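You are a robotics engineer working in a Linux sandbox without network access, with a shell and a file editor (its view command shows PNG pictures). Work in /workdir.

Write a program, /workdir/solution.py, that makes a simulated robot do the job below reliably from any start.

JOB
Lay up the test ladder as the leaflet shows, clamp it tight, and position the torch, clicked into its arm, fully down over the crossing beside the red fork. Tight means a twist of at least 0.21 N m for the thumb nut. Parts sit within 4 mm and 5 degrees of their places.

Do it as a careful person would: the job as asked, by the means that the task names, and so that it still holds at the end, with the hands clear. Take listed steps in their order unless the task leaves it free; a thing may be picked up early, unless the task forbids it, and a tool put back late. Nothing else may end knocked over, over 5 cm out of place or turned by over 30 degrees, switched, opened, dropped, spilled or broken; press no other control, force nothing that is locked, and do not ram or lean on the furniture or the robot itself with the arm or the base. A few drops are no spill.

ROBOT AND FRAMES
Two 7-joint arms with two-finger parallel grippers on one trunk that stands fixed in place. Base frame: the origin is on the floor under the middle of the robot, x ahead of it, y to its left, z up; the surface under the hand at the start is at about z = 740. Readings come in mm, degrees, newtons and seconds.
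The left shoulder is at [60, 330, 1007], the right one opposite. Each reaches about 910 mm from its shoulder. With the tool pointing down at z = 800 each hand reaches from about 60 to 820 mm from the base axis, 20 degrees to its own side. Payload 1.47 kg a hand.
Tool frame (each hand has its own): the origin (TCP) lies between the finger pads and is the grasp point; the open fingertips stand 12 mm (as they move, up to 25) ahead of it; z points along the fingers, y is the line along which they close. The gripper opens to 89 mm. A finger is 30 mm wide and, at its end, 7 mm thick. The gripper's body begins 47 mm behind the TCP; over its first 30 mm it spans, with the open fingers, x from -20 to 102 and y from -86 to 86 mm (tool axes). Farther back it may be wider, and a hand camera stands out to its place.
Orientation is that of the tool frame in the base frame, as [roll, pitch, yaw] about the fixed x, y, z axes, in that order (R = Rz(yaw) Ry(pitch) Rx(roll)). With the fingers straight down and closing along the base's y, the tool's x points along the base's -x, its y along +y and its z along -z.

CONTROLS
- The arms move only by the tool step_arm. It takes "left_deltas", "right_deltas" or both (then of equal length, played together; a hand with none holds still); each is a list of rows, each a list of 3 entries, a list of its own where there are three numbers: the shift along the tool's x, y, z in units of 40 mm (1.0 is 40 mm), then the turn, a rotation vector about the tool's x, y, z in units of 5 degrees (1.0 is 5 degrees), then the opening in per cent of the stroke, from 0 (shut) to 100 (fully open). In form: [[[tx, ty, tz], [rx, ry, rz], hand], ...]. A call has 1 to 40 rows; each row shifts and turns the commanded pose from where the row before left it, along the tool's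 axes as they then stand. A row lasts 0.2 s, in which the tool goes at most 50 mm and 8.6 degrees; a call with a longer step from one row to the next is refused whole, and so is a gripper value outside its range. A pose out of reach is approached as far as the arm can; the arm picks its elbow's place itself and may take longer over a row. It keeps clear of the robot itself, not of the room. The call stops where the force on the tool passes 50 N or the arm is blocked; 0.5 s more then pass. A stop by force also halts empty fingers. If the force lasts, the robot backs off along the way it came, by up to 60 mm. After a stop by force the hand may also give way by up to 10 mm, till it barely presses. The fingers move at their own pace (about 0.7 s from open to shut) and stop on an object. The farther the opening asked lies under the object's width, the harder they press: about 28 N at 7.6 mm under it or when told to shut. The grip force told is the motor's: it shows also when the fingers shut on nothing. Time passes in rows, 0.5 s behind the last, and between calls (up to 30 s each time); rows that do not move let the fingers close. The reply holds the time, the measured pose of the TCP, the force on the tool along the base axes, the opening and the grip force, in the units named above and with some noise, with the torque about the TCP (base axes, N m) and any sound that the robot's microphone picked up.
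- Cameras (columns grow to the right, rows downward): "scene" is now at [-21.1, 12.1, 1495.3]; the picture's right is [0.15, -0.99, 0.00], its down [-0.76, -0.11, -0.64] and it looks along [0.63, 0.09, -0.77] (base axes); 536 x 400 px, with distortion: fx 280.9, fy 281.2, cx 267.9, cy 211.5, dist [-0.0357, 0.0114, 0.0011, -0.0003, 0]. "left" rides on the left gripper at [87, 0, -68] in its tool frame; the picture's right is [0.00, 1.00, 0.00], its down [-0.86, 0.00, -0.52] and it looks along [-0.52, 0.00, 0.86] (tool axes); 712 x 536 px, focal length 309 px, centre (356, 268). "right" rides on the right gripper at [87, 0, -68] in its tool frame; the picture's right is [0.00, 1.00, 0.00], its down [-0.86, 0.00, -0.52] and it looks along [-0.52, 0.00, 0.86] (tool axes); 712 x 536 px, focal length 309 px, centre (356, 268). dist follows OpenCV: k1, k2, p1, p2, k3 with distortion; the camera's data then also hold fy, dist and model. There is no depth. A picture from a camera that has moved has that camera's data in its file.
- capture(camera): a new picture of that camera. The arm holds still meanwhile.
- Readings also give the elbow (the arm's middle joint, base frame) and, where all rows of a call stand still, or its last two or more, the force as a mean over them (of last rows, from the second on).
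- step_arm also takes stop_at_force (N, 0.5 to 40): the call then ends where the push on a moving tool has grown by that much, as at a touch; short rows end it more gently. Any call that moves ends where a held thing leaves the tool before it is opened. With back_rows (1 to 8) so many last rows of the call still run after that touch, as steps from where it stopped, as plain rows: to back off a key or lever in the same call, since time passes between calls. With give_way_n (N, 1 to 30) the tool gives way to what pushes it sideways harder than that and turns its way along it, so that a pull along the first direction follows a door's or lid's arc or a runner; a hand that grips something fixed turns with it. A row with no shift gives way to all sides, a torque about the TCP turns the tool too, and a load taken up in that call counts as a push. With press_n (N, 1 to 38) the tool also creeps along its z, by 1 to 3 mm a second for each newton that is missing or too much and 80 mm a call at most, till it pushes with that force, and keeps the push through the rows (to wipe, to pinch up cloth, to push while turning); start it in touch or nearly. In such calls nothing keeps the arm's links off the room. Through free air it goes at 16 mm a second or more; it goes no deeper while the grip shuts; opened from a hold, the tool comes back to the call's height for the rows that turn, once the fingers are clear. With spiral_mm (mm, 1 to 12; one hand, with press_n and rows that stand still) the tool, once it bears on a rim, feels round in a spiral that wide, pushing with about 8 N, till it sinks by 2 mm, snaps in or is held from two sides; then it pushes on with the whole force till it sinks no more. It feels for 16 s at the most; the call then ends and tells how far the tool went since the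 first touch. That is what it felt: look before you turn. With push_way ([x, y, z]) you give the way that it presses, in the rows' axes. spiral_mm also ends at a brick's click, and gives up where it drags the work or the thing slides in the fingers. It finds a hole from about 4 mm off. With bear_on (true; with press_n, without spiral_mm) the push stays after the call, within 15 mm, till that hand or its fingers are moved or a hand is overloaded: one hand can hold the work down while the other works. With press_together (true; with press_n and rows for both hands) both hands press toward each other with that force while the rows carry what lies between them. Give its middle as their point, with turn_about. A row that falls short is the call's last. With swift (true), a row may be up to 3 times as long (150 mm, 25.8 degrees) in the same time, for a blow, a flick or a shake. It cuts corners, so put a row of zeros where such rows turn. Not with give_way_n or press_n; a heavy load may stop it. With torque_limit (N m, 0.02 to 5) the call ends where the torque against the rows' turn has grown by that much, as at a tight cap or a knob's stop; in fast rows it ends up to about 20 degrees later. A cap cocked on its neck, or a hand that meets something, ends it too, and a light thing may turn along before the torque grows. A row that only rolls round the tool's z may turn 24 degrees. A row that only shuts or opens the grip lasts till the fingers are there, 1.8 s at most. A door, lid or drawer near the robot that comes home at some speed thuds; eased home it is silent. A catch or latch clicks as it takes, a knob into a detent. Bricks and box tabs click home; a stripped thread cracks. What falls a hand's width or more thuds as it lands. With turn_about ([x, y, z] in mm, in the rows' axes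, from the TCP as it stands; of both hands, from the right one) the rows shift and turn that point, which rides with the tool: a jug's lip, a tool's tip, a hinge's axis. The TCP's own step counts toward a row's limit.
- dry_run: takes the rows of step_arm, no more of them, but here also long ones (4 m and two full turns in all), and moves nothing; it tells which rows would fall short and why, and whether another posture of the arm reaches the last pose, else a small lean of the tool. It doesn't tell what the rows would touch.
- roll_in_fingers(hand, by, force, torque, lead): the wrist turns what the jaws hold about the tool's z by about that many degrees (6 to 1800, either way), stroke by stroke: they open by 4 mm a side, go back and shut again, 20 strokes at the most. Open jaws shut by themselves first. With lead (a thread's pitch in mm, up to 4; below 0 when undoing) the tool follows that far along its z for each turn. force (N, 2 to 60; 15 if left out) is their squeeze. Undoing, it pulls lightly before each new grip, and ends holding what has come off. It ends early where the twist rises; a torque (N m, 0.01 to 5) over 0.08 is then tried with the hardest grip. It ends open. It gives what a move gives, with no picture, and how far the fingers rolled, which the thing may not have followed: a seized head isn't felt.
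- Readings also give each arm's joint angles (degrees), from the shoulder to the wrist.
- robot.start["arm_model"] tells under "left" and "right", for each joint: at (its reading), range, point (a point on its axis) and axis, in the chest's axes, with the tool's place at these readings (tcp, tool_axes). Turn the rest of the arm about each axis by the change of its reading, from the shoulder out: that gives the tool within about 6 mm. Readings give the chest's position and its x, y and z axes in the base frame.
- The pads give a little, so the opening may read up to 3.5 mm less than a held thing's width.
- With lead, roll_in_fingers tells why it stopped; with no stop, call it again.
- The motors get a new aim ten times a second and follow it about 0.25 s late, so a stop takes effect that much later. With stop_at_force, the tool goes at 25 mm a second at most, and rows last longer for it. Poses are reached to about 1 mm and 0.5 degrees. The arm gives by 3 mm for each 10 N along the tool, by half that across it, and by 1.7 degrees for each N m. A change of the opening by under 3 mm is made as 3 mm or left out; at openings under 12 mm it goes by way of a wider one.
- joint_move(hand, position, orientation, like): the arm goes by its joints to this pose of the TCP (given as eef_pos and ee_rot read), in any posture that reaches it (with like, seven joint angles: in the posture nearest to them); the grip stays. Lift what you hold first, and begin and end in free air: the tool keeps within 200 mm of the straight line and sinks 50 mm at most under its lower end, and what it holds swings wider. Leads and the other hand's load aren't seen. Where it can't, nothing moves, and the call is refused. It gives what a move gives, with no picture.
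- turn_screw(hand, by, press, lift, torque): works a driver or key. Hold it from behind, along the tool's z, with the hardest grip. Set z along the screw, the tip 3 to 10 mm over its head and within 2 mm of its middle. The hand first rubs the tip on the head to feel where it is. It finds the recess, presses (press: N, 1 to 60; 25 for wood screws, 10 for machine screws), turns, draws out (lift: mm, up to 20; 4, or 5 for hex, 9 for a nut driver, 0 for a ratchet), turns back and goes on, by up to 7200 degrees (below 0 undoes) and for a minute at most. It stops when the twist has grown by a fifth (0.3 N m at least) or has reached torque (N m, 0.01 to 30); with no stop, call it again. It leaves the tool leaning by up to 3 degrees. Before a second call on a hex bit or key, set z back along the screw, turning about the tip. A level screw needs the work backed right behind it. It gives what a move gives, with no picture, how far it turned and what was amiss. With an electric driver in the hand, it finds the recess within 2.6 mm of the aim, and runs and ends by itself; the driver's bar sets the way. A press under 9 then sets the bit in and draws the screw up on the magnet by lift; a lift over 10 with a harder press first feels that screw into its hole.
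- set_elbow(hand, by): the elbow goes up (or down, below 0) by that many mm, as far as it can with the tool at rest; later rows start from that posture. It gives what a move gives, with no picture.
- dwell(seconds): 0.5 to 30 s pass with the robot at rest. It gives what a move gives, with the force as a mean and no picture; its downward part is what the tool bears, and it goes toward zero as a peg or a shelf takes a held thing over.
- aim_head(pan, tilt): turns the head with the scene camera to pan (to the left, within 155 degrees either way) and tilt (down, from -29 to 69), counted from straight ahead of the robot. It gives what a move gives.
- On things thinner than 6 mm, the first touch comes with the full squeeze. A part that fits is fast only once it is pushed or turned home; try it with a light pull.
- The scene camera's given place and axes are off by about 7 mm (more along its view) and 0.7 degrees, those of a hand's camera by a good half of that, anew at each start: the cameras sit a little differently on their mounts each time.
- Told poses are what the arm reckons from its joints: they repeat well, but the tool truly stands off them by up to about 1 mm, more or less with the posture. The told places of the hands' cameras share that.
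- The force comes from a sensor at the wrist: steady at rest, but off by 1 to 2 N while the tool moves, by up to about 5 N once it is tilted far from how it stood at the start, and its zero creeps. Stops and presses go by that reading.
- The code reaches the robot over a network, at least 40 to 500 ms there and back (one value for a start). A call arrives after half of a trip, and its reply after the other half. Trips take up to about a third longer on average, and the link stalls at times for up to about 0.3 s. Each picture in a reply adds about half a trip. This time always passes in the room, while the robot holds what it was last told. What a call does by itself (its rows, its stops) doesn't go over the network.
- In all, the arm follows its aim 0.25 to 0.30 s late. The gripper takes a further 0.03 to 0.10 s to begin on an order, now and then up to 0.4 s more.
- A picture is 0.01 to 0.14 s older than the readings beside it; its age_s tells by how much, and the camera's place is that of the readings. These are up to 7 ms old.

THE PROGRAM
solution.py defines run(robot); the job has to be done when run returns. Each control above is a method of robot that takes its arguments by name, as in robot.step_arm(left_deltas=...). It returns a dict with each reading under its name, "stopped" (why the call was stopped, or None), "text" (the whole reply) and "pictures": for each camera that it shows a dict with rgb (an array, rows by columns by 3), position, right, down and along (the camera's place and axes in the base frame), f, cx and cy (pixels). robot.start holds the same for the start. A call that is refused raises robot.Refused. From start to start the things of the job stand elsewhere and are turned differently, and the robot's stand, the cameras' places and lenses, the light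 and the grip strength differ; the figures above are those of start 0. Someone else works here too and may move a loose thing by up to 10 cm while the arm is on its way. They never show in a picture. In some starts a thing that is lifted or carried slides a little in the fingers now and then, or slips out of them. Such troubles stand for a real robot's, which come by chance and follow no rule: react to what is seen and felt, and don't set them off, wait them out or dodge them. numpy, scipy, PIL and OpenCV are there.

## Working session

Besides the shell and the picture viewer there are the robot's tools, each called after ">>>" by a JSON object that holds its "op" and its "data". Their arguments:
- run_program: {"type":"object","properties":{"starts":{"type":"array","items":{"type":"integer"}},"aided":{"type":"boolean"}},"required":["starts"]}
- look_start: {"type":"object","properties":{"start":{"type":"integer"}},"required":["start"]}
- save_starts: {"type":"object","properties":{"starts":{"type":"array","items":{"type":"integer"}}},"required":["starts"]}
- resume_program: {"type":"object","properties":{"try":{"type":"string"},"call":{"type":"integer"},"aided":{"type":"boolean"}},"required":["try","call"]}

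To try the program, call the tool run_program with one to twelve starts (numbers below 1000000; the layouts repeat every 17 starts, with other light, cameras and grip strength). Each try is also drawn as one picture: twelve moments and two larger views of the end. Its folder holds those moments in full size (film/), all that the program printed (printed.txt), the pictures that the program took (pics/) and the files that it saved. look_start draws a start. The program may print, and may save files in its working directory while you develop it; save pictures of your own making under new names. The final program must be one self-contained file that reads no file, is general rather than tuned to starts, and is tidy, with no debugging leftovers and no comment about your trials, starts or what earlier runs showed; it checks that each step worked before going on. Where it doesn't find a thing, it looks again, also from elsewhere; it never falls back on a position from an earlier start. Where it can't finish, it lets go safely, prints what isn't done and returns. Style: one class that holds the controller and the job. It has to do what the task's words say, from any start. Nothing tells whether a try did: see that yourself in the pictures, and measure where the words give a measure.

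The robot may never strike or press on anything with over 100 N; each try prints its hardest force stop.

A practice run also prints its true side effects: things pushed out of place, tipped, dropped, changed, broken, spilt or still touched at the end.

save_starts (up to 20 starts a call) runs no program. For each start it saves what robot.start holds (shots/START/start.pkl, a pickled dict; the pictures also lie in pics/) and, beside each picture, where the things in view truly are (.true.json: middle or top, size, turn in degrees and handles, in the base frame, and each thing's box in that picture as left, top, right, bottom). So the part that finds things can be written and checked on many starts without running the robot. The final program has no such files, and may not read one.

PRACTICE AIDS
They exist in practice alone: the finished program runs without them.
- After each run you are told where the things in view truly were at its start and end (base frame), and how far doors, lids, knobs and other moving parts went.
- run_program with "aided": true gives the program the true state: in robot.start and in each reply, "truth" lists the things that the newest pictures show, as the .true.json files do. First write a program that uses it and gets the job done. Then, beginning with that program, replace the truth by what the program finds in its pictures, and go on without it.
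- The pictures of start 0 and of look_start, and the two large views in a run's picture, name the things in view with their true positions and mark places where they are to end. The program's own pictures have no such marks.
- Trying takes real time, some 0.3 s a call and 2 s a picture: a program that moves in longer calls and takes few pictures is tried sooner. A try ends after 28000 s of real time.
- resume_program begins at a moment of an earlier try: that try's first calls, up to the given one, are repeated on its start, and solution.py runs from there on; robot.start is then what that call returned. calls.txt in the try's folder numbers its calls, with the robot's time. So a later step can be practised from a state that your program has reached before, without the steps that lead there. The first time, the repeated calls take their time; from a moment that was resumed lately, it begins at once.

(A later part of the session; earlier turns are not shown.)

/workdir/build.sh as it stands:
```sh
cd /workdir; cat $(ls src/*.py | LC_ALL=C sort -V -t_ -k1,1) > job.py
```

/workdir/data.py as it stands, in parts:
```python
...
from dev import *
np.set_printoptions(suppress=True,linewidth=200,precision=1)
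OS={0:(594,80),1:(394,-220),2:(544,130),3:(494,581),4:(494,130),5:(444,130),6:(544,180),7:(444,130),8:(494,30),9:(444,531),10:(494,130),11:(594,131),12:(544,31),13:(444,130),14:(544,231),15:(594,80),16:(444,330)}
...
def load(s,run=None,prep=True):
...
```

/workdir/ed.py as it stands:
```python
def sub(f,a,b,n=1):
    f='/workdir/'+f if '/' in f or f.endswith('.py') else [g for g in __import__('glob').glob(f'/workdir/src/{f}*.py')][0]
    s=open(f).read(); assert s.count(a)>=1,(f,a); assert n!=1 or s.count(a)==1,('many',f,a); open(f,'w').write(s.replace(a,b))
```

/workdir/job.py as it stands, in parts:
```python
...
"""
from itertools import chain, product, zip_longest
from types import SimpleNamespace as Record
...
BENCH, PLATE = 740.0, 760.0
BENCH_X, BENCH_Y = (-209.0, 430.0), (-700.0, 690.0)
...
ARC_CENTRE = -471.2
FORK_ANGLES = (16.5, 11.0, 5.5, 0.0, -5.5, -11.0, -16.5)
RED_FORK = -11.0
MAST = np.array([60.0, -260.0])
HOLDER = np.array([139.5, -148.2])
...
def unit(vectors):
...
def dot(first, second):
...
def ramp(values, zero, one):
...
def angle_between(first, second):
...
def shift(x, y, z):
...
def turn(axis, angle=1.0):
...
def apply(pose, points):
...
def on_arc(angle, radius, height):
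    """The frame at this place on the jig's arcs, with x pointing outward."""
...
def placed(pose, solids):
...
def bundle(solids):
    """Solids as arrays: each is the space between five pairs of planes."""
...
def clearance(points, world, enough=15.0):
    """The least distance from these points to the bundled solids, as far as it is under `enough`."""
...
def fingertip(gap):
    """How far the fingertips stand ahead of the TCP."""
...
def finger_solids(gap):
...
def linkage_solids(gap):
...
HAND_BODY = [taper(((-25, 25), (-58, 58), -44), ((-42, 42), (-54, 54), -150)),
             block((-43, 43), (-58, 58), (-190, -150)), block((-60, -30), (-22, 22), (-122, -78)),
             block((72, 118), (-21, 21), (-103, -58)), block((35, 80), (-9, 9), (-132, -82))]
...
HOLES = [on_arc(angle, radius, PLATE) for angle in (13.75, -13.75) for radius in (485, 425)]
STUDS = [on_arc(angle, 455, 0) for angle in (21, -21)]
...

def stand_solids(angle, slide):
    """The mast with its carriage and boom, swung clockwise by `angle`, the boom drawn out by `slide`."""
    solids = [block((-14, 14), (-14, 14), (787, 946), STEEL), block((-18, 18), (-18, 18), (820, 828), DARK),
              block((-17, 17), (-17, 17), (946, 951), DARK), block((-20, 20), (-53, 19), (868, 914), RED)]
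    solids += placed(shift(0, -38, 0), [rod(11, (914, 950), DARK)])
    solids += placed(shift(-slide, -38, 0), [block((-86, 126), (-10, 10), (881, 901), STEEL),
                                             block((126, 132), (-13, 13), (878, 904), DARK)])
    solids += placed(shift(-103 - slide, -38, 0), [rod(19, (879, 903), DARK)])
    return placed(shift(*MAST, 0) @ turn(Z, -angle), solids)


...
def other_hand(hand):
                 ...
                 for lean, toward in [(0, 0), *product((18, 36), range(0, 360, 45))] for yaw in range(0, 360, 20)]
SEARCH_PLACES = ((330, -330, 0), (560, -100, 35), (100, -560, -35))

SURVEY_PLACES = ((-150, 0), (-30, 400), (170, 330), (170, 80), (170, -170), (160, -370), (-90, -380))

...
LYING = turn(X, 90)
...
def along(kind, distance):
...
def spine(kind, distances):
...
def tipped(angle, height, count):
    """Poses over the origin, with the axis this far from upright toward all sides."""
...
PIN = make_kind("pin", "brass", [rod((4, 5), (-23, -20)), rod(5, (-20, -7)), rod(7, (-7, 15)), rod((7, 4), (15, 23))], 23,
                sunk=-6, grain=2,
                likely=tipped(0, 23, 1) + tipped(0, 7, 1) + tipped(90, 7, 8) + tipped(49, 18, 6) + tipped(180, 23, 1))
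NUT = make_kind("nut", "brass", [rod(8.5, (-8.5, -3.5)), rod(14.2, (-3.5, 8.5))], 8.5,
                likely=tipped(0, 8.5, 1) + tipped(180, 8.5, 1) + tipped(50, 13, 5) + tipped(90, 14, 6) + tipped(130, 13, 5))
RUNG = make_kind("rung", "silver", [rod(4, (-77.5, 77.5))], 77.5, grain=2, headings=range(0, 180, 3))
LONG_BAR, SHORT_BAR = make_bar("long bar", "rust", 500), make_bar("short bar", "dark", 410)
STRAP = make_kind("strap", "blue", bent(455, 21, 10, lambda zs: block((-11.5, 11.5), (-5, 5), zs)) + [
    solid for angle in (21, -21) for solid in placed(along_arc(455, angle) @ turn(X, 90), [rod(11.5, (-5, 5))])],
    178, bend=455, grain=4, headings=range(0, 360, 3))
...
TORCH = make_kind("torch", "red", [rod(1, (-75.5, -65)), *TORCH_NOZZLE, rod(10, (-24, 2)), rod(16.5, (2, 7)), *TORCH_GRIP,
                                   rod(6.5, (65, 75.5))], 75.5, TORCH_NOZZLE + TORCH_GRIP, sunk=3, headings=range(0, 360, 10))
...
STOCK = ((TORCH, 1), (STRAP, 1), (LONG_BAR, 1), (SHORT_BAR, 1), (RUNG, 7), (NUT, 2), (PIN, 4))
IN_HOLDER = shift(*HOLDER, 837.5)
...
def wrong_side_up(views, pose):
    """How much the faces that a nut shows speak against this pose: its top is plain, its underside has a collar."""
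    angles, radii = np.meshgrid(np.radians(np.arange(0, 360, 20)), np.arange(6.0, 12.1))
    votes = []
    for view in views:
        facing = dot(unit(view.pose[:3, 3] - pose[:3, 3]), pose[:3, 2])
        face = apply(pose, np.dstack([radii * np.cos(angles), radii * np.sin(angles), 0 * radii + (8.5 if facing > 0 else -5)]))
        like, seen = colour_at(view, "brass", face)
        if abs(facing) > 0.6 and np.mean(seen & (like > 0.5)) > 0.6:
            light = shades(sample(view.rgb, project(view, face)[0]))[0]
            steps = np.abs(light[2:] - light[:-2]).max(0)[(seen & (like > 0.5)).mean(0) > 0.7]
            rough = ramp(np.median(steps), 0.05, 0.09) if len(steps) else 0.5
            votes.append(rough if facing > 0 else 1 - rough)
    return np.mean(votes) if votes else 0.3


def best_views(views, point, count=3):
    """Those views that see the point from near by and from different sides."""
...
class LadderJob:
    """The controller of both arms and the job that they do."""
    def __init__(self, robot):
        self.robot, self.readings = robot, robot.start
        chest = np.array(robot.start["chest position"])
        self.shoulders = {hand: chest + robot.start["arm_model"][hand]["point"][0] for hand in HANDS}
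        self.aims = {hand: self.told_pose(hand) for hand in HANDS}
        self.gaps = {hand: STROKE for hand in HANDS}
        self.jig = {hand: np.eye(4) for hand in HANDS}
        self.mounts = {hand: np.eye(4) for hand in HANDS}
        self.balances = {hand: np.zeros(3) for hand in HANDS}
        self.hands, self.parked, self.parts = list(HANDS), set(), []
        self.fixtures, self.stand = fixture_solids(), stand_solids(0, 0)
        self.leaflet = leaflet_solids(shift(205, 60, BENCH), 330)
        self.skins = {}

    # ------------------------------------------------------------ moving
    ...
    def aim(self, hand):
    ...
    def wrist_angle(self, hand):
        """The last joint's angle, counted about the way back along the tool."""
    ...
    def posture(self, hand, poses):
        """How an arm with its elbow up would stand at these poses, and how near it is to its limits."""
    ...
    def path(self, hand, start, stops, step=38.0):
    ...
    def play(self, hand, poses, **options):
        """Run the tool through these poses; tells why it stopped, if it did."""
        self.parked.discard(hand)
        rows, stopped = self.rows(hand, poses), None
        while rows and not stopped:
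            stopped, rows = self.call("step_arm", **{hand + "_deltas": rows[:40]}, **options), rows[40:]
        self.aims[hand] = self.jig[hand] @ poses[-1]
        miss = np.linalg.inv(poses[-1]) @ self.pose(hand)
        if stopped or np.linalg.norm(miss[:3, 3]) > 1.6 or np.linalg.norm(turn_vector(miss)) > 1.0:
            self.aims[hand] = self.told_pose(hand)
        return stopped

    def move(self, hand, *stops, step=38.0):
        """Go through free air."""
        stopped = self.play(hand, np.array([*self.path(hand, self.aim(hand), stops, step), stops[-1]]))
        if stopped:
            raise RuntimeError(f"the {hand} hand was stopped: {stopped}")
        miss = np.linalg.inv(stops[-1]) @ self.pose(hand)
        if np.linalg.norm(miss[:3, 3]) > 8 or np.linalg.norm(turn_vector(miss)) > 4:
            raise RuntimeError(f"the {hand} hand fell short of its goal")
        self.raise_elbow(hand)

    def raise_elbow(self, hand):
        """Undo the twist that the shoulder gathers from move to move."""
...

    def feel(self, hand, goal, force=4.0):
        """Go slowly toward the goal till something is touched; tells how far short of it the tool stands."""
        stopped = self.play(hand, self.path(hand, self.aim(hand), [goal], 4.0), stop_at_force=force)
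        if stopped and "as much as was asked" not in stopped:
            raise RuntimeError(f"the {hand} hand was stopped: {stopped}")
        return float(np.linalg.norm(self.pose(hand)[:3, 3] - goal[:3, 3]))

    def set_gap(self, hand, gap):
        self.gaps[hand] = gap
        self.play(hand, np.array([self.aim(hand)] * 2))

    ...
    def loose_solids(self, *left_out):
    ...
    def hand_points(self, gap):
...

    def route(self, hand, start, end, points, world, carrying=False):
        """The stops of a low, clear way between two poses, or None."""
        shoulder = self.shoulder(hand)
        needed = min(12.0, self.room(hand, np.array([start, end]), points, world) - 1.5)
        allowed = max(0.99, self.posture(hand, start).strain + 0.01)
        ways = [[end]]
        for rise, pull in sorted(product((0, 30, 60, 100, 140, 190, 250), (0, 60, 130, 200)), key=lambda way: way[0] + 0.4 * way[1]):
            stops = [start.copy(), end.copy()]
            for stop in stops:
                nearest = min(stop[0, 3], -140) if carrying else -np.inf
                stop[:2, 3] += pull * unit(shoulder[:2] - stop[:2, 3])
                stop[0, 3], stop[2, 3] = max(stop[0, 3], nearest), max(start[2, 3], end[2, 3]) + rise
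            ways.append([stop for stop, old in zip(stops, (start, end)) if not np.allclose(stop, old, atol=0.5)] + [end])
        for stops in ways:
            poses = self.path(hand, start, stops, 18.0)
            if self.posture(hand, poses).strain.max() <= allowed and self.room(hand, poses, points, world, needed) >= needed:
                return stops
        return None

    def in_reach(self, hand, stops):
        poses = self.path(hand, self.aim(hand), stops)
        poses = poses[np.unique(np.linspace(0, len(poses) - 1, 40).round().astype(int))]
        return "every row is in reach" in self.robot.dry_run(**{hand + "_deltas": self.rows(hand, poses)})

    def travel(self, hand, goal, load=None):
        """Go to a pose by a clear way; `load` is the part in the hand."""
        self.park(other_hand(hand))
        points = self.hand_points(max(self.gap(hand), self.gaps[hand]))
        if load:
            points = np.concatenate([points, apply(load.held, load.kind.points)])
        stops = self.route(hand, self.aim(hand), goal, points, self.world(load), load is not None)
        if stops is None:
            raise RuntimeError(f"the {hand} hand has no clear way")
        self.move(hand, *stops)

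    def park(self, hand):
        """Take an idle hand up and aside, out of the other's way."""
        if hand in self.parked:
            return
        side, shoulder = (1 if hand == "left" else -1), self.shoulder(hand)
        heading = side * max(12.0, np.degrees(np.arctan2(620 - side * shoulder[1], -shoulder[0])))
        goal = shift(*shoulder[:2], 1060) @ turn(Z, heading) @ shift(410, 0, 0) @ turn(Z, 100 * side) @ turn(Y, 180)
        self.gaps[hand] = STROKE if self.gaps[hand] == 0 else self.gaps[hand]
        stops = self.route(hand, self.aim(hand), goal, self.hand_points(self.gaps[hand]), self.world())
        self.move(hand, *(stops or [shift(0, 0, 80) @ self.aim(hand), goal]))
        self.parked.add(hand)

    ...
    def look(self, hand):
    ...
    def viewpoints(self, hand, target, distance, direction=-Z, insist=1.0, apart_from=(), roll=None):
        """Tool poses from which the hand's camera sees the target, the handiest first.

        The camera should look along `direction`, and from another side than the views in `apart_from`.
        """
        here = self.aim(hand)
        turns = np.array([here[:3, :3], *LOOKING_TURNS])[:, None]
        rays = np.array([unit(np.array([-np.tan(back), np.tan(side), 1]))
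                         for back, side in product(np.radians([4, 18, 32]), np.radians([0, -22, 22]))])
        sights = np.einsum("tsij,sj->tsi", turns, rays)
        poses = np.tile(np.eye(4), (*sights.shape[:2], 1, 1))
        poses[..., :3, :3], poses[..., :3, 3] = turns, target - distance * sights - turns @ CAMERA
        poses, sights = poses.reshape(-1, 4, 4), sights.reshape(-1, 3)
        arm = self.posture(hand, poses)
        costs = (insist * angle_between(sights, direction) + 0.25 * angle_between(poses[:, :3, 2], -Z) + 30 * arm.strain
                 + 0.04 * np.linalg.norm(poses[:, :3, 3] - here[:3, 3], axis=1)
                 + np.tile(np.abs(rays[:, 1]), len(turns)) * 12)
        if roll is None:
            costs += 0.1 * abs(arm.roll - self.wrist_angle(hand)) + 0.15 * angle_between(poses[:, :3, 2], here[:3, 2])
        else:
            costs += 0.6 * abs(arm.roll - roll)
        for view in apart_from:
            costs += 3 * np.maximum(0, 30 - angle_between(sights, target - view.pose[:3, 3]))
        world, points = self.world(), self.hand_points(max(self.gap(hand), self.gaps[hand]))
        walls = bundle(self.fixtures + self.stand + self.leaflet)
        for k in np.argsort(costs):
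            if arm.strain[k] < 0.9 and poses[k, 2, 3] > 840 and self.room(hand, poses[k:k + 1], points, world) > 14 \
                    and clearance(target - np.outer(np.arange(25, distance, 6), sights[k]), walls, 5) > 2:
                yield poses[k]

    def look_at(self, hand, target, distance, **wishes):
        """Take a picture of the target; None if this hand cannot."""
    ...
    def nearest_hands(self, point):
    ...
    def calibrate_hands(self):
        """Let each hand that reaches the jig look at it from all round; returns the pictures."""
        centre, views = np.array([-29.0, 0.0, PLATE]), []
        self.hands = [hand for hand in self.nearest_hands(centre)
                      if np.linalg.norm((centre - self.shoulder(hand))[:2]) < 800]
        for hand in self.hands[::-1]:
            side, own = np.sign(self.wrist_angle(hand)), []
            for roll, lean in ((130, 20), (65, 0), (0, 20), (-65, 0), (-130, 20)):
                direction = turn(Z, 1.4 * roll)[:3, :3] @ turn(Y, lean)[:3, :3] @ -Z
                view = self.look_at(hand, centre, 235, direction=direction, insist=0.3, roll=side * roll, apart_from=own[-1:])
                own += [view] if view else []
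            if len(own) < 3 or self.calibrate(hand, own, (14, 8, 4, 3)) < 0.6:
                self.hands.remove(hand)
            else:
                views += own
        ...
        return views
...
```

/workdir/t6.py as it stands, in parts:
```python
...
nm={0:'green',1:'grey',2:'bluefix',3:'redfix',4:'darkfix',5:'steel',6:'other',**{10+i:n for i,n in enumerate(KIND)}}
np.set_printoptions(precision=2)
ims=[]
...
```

```bash
cd /workdir; python3 - <<'E'
from ed import sub
sub('b2','ramp(np.median(steps), 0.05, 0.09)','ramp(np.median(steps), 0.06, 0.14)')
sub('a1','''SURVEY_PLACES = ((-150, 0), (-30, 400), (170, 330), (170, 80), (170, -170), (160, -370), (-90, -380))''','''SURVEY_PLACES = ((-150, 0, 750), (-30, 400, 750), (170, 330, 750), (170, 80, 750), (170, -170, 750), (160, -370, 750),
                 (-90, -380, 750), (*HOLDER, 905))
FURTHER_PLACES = [(x, y, 750) for x in (-120, 30, 200) for y in (-560, -400, -240, -70, 90, 250, 410, 570)]''')
sub('a1','''SEARCH_PLACES = ((330, -330, 0), (560, -100, 35), (100, -560, -35))

''','''SEARCH_PLACES = ((330, -330, 0), (560, -100, 35), (100, -560, -35))
''')
sub('a1','''def stand_solids(angle, slide):
    """The mast with its carriage and boom, swung clockwise by `angle`, the boom drawn out by `slide`."""
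''','''def ring_pose(angle, slide):
    """The top of the torch ring, with the mast swung clockwise by `angle` and the boom drawn out by `slide`."""
    return shift(*MAST, 0) @ turn(Z, -angle) @ shift(-103 - slide, -38, 903)


def stand_setting(point):
    """The angle and slide that bring the ring over a point."""
    x, y = point[:2] - MAST
    reach = np.sqrt(x * x + y * y - 38 ** 2)
    return np.array([np.degrees(np.arctan2(y, -x) + np.arctan2(38, reach)), reach - 103])


def stand_solids(angle, slide):
    """The mast with its carriage, boom and ring."""
''')
sub('c_','''        self.skins = {}
''','''        self.skins, self.failures, self.load = {}, [], None
''')
sub('c_','''        if stopped or np.linalg.norm(miss[:3, 3]) > 1.6''','''        if stopped or "press_n" in options or np.linalg.norm(miss[:3, 3]) > 1.6''')
sub('c_','''            raise RuntimeError(f"the {hand} hand fell short of its goal")
        self.raise_elbow(hand)
''','''            raise RuntimeError(f"the {hand} hand fell short of its goal")
''')
s=open('/workdir/src/c_move.py').read()
a=s.index('    def feel('); b=s.index('    def set_gap(')
s=s[:a]+'''    def feel(self, hand, goal, force=4.5):
        """Go slowly toward the goal till something is touched; tells how far short of it the tool stands."""
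        short = np.inf
        for step in (4.0, 2.0, 2.0):
            stopped = self.play(hand, self.path(hand, self.aim(hand), [goal], step), stop_at_force=force)
            if stopped and "as much as was asked" not in stopped:
                raise RuntimeError(f"the {hand} hand was stopped: {stopped}")
            before, short = short, float(np.linalg.norm(self.pose(hand)[:3, 3] - goal[:3, 3]))
            if not stopped or short < 2.5 or short > before - 3:
                break
        return short

    def press(self, hand, force, **options):
        """Push straight down; tells how that ended."""
        way = (-Z @ self.aim(hand)[:3, :3]).tolist()
        stopped = self.play(hand, np.array([self.aim(hand)] * 4), press_n=force, push_way=way, **options)
        return stopped or ""

'''+s[b:]
a=s.index('    def route('); b=s.index('    def in_reach(')
s=s[:a]+'''    def route(self, hand, start, end, points, world, carrying=False):
        """The stops of a low, clear way between two poses, or None."""
        shoulder = self.shoulder(hand)
        needed = min(12.0, self.room(hand, np.array([start, end]), points, world) - 1.5)
        allowed = max(0.99, self.posture(hand, start).strain + 0.01)
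        detours = product((0, 30, 60, 100, 140, 190, 250), (0, 60, 130, 200), (0, 70), (0, 70))
        for detour in [None, *sorted(detours, key=lambda detour: np.dot(detour, (1, 0.4, 1.5, 1.5)))]:
            stops = [end]
            if detour:
                rise, pull, *backs = detour
                first, last = (pose @ shift(0, 0, -back) for pose, back in zip((start, end), backs))
                high = [first.copy(), last.copy()]
                for stop in high:
                    nearest = min(stop[0, 3], -140) if carrying else -np.inf
                    stop[:2, 3] += pull * unit(shoulder[:2] - stop[:2, 3])
                    stop[0, 3], stop[2, 3] = max(stop[0, 3], nearest), max(first[2, 3], last[2, 3]) + rise
                stops = [start, first, *high, last, end]
                stops = [stop for before, stop in zip(stops, stops[1:]) if not np.allclose(before, stop)] or [end]
            poses = self.path(hand, start, stops, 18.0)
            if self.posture(hand, poses).strain.max() <= allowed and self.room(hand, poses, points, world, needed) >= needed:
                return stops
        return None

'''+s[b:]
a=s.index('    def travel('); b=s.index('    def park(')
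s=s[:a]+'''    def way_to(self, hand, goal):
        """A clear way for the hand and what it holds that the arm can follow, or None."""
        points = self.hand_points(max(self.gap(hand), self.gaps[hand]))
        if self.load:
            points = np.concatenate([points, apply(self.load.held, self.load.kind.points)])
        stops = self.route(hand, self.aim(hand), goal, points, self.world(), bool(self.load))
        return stops if stops and self.in_reach(hand, stops) else None

    def travel(self, hand, goal):
        self.park(other_hand(hand))
        stops = self.way_to(hand, goal)
        if stops is None:
            raise RuntimeError(f"the {hand} hand has no clear way")
        self.move(hand, *stops)
        self.raise_elbow(hand)

'''+s[b:]
s=s.replace('''        self.parked.add(hand)''','''        self.raise_elbow(hand)
        self.parked.add(hand)''')
open('/workdir/src/c_move.py','w').write(s)
sub('d_','''        points = self.hand_points(max(self.gap(hand), self.gaps[hand]))
        for _, pose in zip(range(8), self.viewpoints(hand, np.asarray(target, float), distance, **wishes)):
            stops = self.route(hand, self.aim(hand), pose, points, self.world())
            if stops and self.in_reach(hand, stops):
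                self.move(hand, *stops)
                return self.look(hand)
''','''        for pose in islice(self.viewpoints(hand, np.asarray(target, float), distance, **wishes), 6):
            stops = self.way_to(hand, pose)
            if stops:
                self.move(hand, *stops)
                self.raise_elbow(hand)
                return self.look(hand)
''')
sub('d_','''        for view in apart_from:
            costs += 3 * np.maximum(0, 30 - angle_between(sights, target - view.pose[:3, 3]))''','''        for camera in apart_from:
            costs += 3 * np.maximum(0, 30 - angle_between(sights, target - camera))''')
sub('d_','than the views in `apart_from`','than the places in `apart_from`')
sub('d_','apart_from=own[-1:])','''
                                    apart_from=[view.pose[:3, 3] for view in own[-1:]])''')
sub('d_','roll=side * roll, \n','roll=side * roll,\n')
sub('a1','from itertools import chain, product','from itertools import chain, islice, product')
E
cat > src/e_survey.py <<'E'

    def survey(self, places, earlier=()):
        """Look at each place from two sides other than those of the earlier views; returns all the views."""
        views = list(earlier)
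        for place in sorted(np.array(places, float), key=lambda place: self.hands.index(self.nearest_hands(place)[0])):
            cameras, count = [view.pose[:3, 3] for view in best_views(earlier, place, 2)], len(views)
            for hand in np.repeat(self.nearest_hands(place), 2).tolist():
                view = len(views) < count + 2 and self.look_at(hand, place, 230, insist=0.6, apart_from=cameras)
                if view:
                    views.append(view)
                    cameras.append(view.pose[:3, 3])
        return views
E
cat > src/a3_grips.py <<'E'


def equip(kind, width, gaps, lift, drops, symmetries, rests, styles):
    """Give a kind of part what is needed to handle it.

    It is `width` wide between the fingers, which come at it open by one of `gaps`. It is free of any seat
    after a rise of `lift`, and may be let go one of `drops` over its place. `rests` are the ways it can be set down.
    A style of grip is the side from which the tool comes (0 at the top end, 90 across), with the leans from there,
    the depths by which the fingers overreach the point held, that point's places along the part, and rolls about it.
    """
    tools, costs, body = [], [], bundle(HAND_BODY)
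    for side, leans, depths, places, rolls in styles:
        for lean, depth, place, roll, flip in product(leans, depths, places, rolls, (0, 180)):
            sine, cosine = abs(np.sin(np.radians(lean))), np.cos(np.radians(lean))
            inset = min(15.0, depth / (2 * sine + 1e-6))
            tool = (along(kind, place) @ turn(Z, roll) @ turn(Y, 180 + side + lean)
                    @ shift(np.sign(lean) * (15 - inset), 0, (depth - inset * sine) / cosine - fingertip(width)) @ turn(Z, flip))
            if clearance(apply(np.linalg.inv(tool), kind.points), body) > 5:
                tools.append(tool)
                costs.append(0.15 * abs(lean) + 1.5 * (depths[0] - depth) + 0.2 * abs(place - places[0]) + 0.1 * abs(roll - rolls[0]))
    vars(kind).update(width=width, gaps=gaps, lift=lift, drops=drops, symmetries=np.array(symmetries), rests=rests,
                      grips=np.array(tools), grip_costs=np.array(costs))


def both_ways(*values):
    return [0, *values, *(-value for value in values)]


SPINS = [turn(Z, angle) for angle in range(0, 360, 15)]
FLIPS = [np.eye(4), turn(X, 180)]
equip(PIN, 14, (26, 20), 20, (0, 4, 7), SPINS, tipped(0, 23, 1) + tipped(90, 7, 8),
      [(0, (0, 15, 30), (10, 5.5), (7,), (0,)), (90, (0, -20, -28, -36, -45, -54, -62, 36, 54), (6.8, 4.5), (5, 9, 1), (0,))])
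equip(NUT, 28.8, (42, 36), 16, (0, 3), SPINS, tipped(0, 8.5, 1) + tipped(90, 14.4, 8),
      [(0, (0, 15, 30, 36, 45, 54), (6,), (2.5,), (0,)), (180, (0, 20, 36, 45, 54), (5.5,), (2.5,), (0,)),
       (90, both_ways(20), (8,), (2.5,), (0,))])
equip(RUNG, 8, (22, 15), 16, (0, 3, 6), [flip @ spin for flip in FLIPS for spin in SPINS],
      [shift(0, 0, 4) @ turn(Z, angle) @ LYING for angle in range(0, 180, 30)],
      [(90, (0, 15, 28, 40), (7, 3.8), both_ways(20, 40, 58), (0,))])
for bar in (LONG_BAR, SHORT_BAR):
    equip(bar, 14.5, (28, 21), 34, (0, 3, 6), FLIPS, [shift(0, 0, 7) @ turn(Z, angle) @ LYING for angle in range(0, 360, 30)],
          [(90, both_ways(14, 26), (6, 4), both_ways(24, 48), (90, 78, 102, 65, 115))])
equip(STRAP, 23, (36, 30), 27, (0, 3, 6), FLIPS, [shift(0, 0, 5) @ turn(Z, angle) @ LYING for angle in range(0, 360, 30)],
      [(90, both_ways(14, 26), (4.5, 2.5), both_ways(24, 48), (90,))])
equip(TORCH, 28.5, (44, 37), 86, (0,), SPINS, tipped(92, 14.5, 12),
      [(0, (0, 15, 30), (16,), (46,), (0,)), (90, (0, -20, -36, -45, -54, 20), (12,), (28, 42), (0,))])

CROSSING = on_arc(RED_FORK, 500, 0)[:3, 3]
LAYERS = ((PIN, [hole @ shift(0, 0, 7) for hole in HOLES]),
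          (LONG_BAR, [on_arc(0, 500, 767) @ LYING]), (SHORT_BAR, [on_arc(0, 410, 767) @ LYING]),
          (RUNG, [on_arc(angle, 455, 778) @ turn(Z, 90) @ LYING for angle in FORK_ANGLES]),
          (STRAP, [on_arc(0, 455, 787) @ LYING]), (NUT, [stud @ shift(0, 0, 800.5) for stud in STUDS]))


def raised(height, pose):
    return shift(0, 0, height) @ pose


def squared(kind, pose):
    """The same place of a round part, spun so that its x axis is as upright as it can be."""
    if kind.bend < 1e5:
        return pose
    return pose @ turn(Z, np.degrees(np.arctan2(pose[2, 1], pose[2, 0])))


def misplacement(kind, pose, goal):
    """How far the ends and the middle of a part lie from where they would be at the goal."""
    points = spine(kind, np.array([-1, 0, 1]) * max(kind.half, 23))
    return min(np.linalg.norm(apply(pose, points) - apply(goal @ flip, points), axis=1).max()
               for flip in FLIPS[:1 if kind in (PIN, NUT, TORCH) else 2])


def over_ladder(points):
    """Whether any of these points lies where the ladder is built."""
    radii, angles = np.hypot(points[:, 0] - ARC_CENTRE, points[:, 1]), np.arctan2(points[:, 1], points[:, 0] - ARC_CENTRE)
    return bool(np.any((radii > 374) & (radii < 536) & (np.abs(angles) < np.radians(24.5))))
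E
python3 - <<'E'
from ed import sub
sub('a3','for flip in FLIPS[:1 if kind in (PIN, NUT, TORCH) else 2])','for flip in FLIPS[:1 if kind.colour in ("brass", "red") else 2])')
E
cat > src/g_plan.py <<'E'

    # ------------------------------------------------------------ planning

    def stances(self, hand, kind, pose, drops):
        """For each grip, the tool's poses on a part at this pose, and what they cost before clearances are counted."""
        poses = np.concatenate([raised(drop, squared(kind, pose)) @ kind.symmetries for drop in drops])
        tools = poses[None] @ kind.grips[:, None]
        tilts = angle_between(tools[..., :3, 2], -Z)
        lowest = (tools[..., 2, :3] @ self.hand_corners(kind.gaps[-1]).T).min(-1) + tools[..., 2, 3]
        usable = (tilts < 68) & (lowest > BENCH - 0.6)
        arm = self.posture(hand, np.array([tools[usable], raised(kind.lift, tools[usable]), tools[usable] @ shift(0, 0, -HOVER)]))
        strain = arm.strain.max(0)
        costs = np.full(tilts.shape, np.inf)
        costs[usable] = np.where(strain < 0.9, 25 * strain + 0.02 * abs(arm.roll[0] - self.wrist_angle(hand)), np.inf)
        costs += 0.2 * tilts + 0.6 * np.maximum(0, tilts - 45) + 1.5 * np.repeat(drops, len(kind.symmetries))
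        for failed_hand, failed in self.failures:
            alike = np.einsum("...ij,ij", tools[..., :3, :3], failed[:3, :3]) > 2.9
            costs += 25 * (failed_hand == hand) * (alike & (np.linalg.norm(tools[..., :3, 3] - failed[:3, 3], axis=-1) < 15))
        return Record(tools=tools, costs=costs)

    def elbow_room(self, hand, kind, tool, gap, world, needed):
        """The clearance of the open hand on its way to or from this pose."""
        poses = raised(1.5, tool @ np.array([shift(0, 0, -back) for back in (0, 12, 28, HOVER)]))
        return self.room(hand, poses, self.hand_points(gap), world, needed)

    def roomiest(self, hand, kind, tools, costs, world, placing):
        """The cheapest of these tool poses once clearances are counted, with the opening to use there; or None."""
        best = None
        for k in np.argsort(costs)[:14]:
            if costs[k] >= (best.cost - 1 if best else np.inf):
                break
            lifted = np.array([raised(height, tools[k]) for height in np.linspace(1.5, kind.lift, 4)])
            if self.room(hand, lifted, self.hand_points(kind.width), world, 0.7) < 0.7:
                continue
            gaps = (kind.width + 10, kind.width + 4.2) if placing else kind.gaps
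            for gap, extra, needed in zip(gaps, (0, 5), (1.0, -1.6 if placing else 1.0)):
                if self.elbow_room(hand, kind, tools[k], gap, world, needed) >= needed:
                    ease = clearance(apply(raised(5, tools[k]), self.hand_points(gap)), world, 5)
                    cost = costs[k] + extra + 3 * (5 - ease)
                    if not best or cost < best.cost:
                        best = Record(cost=cost, tool=tools[k], gap=gap)
                    if ease > 3.5:
                        break
        return best

    def plan(self, part, goal, hands=None, final=False):
        """The best hand and grip to bring a part to the goal in one go, or None."""
        kind, world, options, best = part.kind, self.world(part), [], None
        grip_costs = kind.grip_costs.copy()
        if final and kind is NUT:
            grip_costs[angle_between(kind.grips[:, :3, 2], -Z) > 1] = np.inf
        for hand in hands or self.hands:
            picks, puts = self.stances(hand, kind, part.pose, (0,)), self.stances(hand, kind, goal, kind.drops if final else (0,))
            extra = grip_costs + 8 * (hand in self.parked)
            bounds = extra + picks.costs.min(1) + puts.costs.min(1)
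            options += [(bound, extra[k], hand, k, picks, puts) for k, bound in enumerate(bounds) if bound < np.inf]
        for bound, extra, hand, k, picks, puts in sorted(options, key=lambda option: option[0]):
            if best and bound > best.cost - 8:
                break
            pick = self.roomiest(hand, kind, picks.tools[k], picks.costs[k], world, False)
            put = pick and self.roomiest(hand, kind, puts.tools[k], puts.costs[k], world, True)
            if put and (not best or extra + pick.cost + put.cost < best.cost):
                best = Record(cost=extra + pick.cost + put.cost, part=part, goal=goal, final=final, hand=hand,
                              held=np.linalg.inv(kind.grips[k]), pick=pick, put=put)
        return best

    def free_places(self, part, rest, near, count):
        """Poses on the bench, spread out and well clear of all else, in which the part can wait."""
        world = bundle(self.fixtures[1:] + self.stand + self.leaflet + self.loose_solids(part))
        shape, found = apply(rest, part.kind.points[::5]), []
        grid = np.array(list(product(np.arange(-160, 300, 20), np.arange(-620, 621, 20), [BENCH])))
        for place in grid[np.argsort(np.linalg.norm(grid - near, axis=1))]:
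            points = shape + place
            if all(np.linalg.norm(place - pose[:3, 3]) > 70 for pose in found) and points[:, 0].min() > BENCH_X[0] + 34 \
                    and np.abs(points[:, 1]).max() < 640 and not over_ladder(points) and clearance(points, world, 23) > 22:
                found.append(shift(*place) @ rest)
                if len(found) == count:
                    break
        return found

    def plan_aside(self, part, goal=None):
        """The best way to set a part down on a free place, from which it can go on to the goal if one is given."""
        middle = np.mean([self.shoulder(hand) for hand in self.hands], 0) + (330, 0, -260)
        near = 0.6 * part.pose[:3, 3] + 0.4 * middle if goal is None else middle
        upright = [pose for pose in part.kind.rests if pose[2, 2] > 0.9]
        places = [place for rest in part.kind.rests for place in self.free_places(part, rest, near, 5 if rest[2, 2] > 0.9 else 3)]
        places += [IN_HOLDER] * (part.kind is TORCH)
        costs = [0.04 * np.linalg.norm(place[:2, 3] - near[:2]) + 60 * (bool(upright) and place[2, 2] < 0.9)
                 - 60 * (place is IN_HOLDER) for place in places]
        best, origin = None, part.pose
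        for k in np.argsort(costs):
            if best and costs[k] + (20 if goal is None else 50) > best.cost:
                break
            plan = self.plan(part, places[k])
            if plan:
                part.pose = places[k]
                onward = goal is not None and self.plan(part, goal, final=True)
                part.pose = origin
                plan.cost += costs[k] + (onward.cost if onward else 0 if goal is None else 150)
                best = plan if not best or plan.cost < best.cost else best
        return best

    def next_plan(self, kind, goals):
        """The next move toward filling one of these goals with a part of this kind."""
        loose = [part for part in self.parts if part.kind is kind and part.seat is None]
        middle = np.mean([self.shoulder(hand)[1] for hand in self.hands])
        astray = [part for part in loose if over_ladder(apply(part.pose, kind.points))]
        for goal in sorted(goals, key=lambda goal: -abs(goal[1, 3] - middle)):
            for parts in (astray, loose):
                plans = []
                for part in sorted(parts, key=lambda part: np.linalg.norm(part.pose[:3, 3] - goal[:3, 3])):
                    others = self.loose_solids(part, *(other for other in self.parts if other.seat is not None))
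                    if not others or clearance(apply(goal, kind.points), bundle(others)) > 2:
                        plans += filter(None, [self.plan(part, goal, final=True)])
                    if plans and plans[-1].cost < 40:
                        break
                if plans:
                    return min(plans, key=lambda plan: plan.cost)
        for part in astray + loose:
            plan = self.plan_aside(part, goals[0])
            if plan:
                return plan
        for part in loose:
            neighbours = [other for other in self.parts if other is not part and other.seat is None]
            gaps = [clearance(apply(part.pose, kind.points), bundle(placed(other.pose, other.kind.solids)), 60) for other in neighbours]
            for k in np.argsort(gaps):
                plan = gaps[k] < 50 and self.plan_aside(neighbours[k])
                if plan:
                    return plan
        raise RuntimeError(f"no way to take a {kind.name} was found")
E
python3 - <<'E'
from ed import sub
sub('a1','CELL = 4.0\n','CELL, HOVER = 4.0, 45.0\n')
sub('c_','''    def room(self''','''    def hand_corners(self, gap):
        return np.concatenate([solid.corners for solid in finger_solids(gap) + linkage_solids(gap) + HAND_BODY])

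    def room(self''')
sub('f_','return Record(kind=kind, pose=pose, score=0.0)','return Record(kind=kind, pose=pose, seat=None, score=0.0)')
sub('f_','return Record(kind=kind, pose=pose, score=score -','return Record(kind=kind, pose=pose, seat=None, score=score -')
E
sh build.sh; cat > t9.py <<'E'
from data import *
import job
KN={k.name:k for k,_ in STOCK}
def setup(s):
    d=pickle.load(open(f'ds/{s}.pkl','rb')); p=pickle.load(open(f'ds/p{s}.pkl','rb'))
    J=LadderJob(Record(start=d['start'])); J.jig,J.mounts,J.hands=d['jig'],d['mounts'],d['hands']
    J.leaflet=p['leaflet']; J.parts=[Record(kind=KN[n],pose=P,score=sc,seat=None) for n,P,sc in p['parts']]
    return J
def show(p):
    f=lambda q:f"t{angle_between(q.tool[:3,2],-Z):.0f} g{q.gap:.0f} c{q.cost:.0f}"
    return f"{p.part.kind.name}{p.part.pose[:3,3].round().astype(int).tolist()}{'' if p.final else ' ASIDE'}->{p.goal[:3,3].round().astype(int).tolist()} {p.hand[0]} C{p.cost:.0f} [{f(p.pick)}] [{f(p.put)} d{(p.put.tool@p.held)[2,3]-p.goal[2,3]:.0f}]"
if __name__=='__main__':
  print({k.name:len(k.grips) for k,_ in STOCK})
  for s in map(int,sys.argv[1:]):
    J=setup(s); t0=time.time(); out=[]; n=0
    try:
      for i,(kind,goals) in enumerate(LAYERS):
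        while True:
            free=[g for g in goals if not any(p.seat is g for p in J.parts)]
            if not free: break
            t=time.time()
            way=[p for p in J.parts if p.seat is None and p.kind is not kind and over_ladder(apply(p.pose,p.kind.points))]
            plan=(way and J.plan_aside(way[0])) or J.next_plan(kind,free)
            if plan.cost>55 or not plan.final or time.time()-t>3: out.append(show(plan)+f' {time.time()-t:.0f}s')
            plan.part.pose=plan.goal; plan.part.seat=plan.goal if plan.final else None
            J.parked={other_hand(plan.hand)}; n+=1
            if n>30: raise RuntimeError('loop')
      S=stand_setting(CROSSING); J.stand=stand_solids(*S); torch=[p for p in J.parts if p.kind is TORCH][0]
      if torch.pose[2,2]>.9: torch.pose=IN_HOLDER
      plan=J.plan(torch,raised(-1,ring_pose(*S)),final=True); out.append(show(plan) if plan else 'NO TORCH')
    except RuntimeError as e: out.append('FAIL '+str(e))
    print(s,n,'moves',round(time.time()-t0),'s'); print(*['   '+o for o in out],sep='\n')
E
export OMP_NUM_THREADS=1; timeout 500 python3 t9.py 8 0
```

```text
{'torch': 30, 'strap': 100, 'long bar': 500, 'short bar': 500, 'rung': 108, 'nut': 28, 'pin': 120}
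8 4 moves 14 s
   nut[4, -11, 769] ASIDE->[200, 0, 748] l C19 [t15 g42 c4] [t15 g39 c4 d0] 0s
   FAIL no way to take a pin was found
0 13 moves 6 s
   nut[4, -56, 768] ASIDE->[-80, -260, 748] r C24 [t15 g42 c4] [t15 g39 c11 d0] 1s
   FAIL no way to take a rung was found
```

```bash
cd /workdir; cat >> t9.py <<'E'
E
python3 - <<'E'
from ed import sub
sub('t9.py',"except RuntimeError as e: out.append('FAIL '+str(e))","""except RuntimeError as e:
        out.append('FAIL '+str(e))
        for p in J.parts:
            if p.kind is kind and p.seat is None:
                r=[]
                for h in J.hands:
                    for name,pose,dr,pl in (('pick',p.pose,(0,),False),('put',free[0],kind.drops,True)):
                        st=J.stances(h,kind,pose,dr); w=J.world(p)
                        r.append(f"{h[0]} {name} {np.isfinite(st.costs).any(1).sum()}/{sum(bool(J.roomiest(h,kind,st.tools[k],st.costs[k],w,pl)) for k in range(len(kind.grips)))}")
                out.append(f"  {p.pose[:3,3].round(1)} {p.pose[:3,2].round(2)} {r}")""")
sub('data.py','precision=1','precision=2')
E
timeout 500 python3 t9.py 8 0
```

```text
{'torch': 30, 'strap': 100, 'long bar': 500, 'short bar': 500, 'rung': 108, 'nut': 28, 'pin': 120}
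8 4 moves 18 s
   nut[4, -11, 769] ASIDE->[200, 0, 748] l C19 [t15 g42 c4] [t15 g39 c4 d0] 0s
   FAIL no way to take a pin was found
     [ 154.6 -262.7  763. ] [0. 0. 1.] ['l pick 46/0', 'l put 60/22', 'r pick 54/0', 'r put 60/19']
0 13 moves 12 s
   nut[4, -56, 768] ASIDE->[-80, -260, 748] r C24 [t15 g42 c4] [t15 g39 c11 d0] 1s
   FAIL no way to take a rung was found
     [ 189.4 -285.7  743.8] [ 0.04  1.   -0.  ] ['l pick 0/0', 'l put 108/65', 'r pick 0/0', 'r put 108/77']
```

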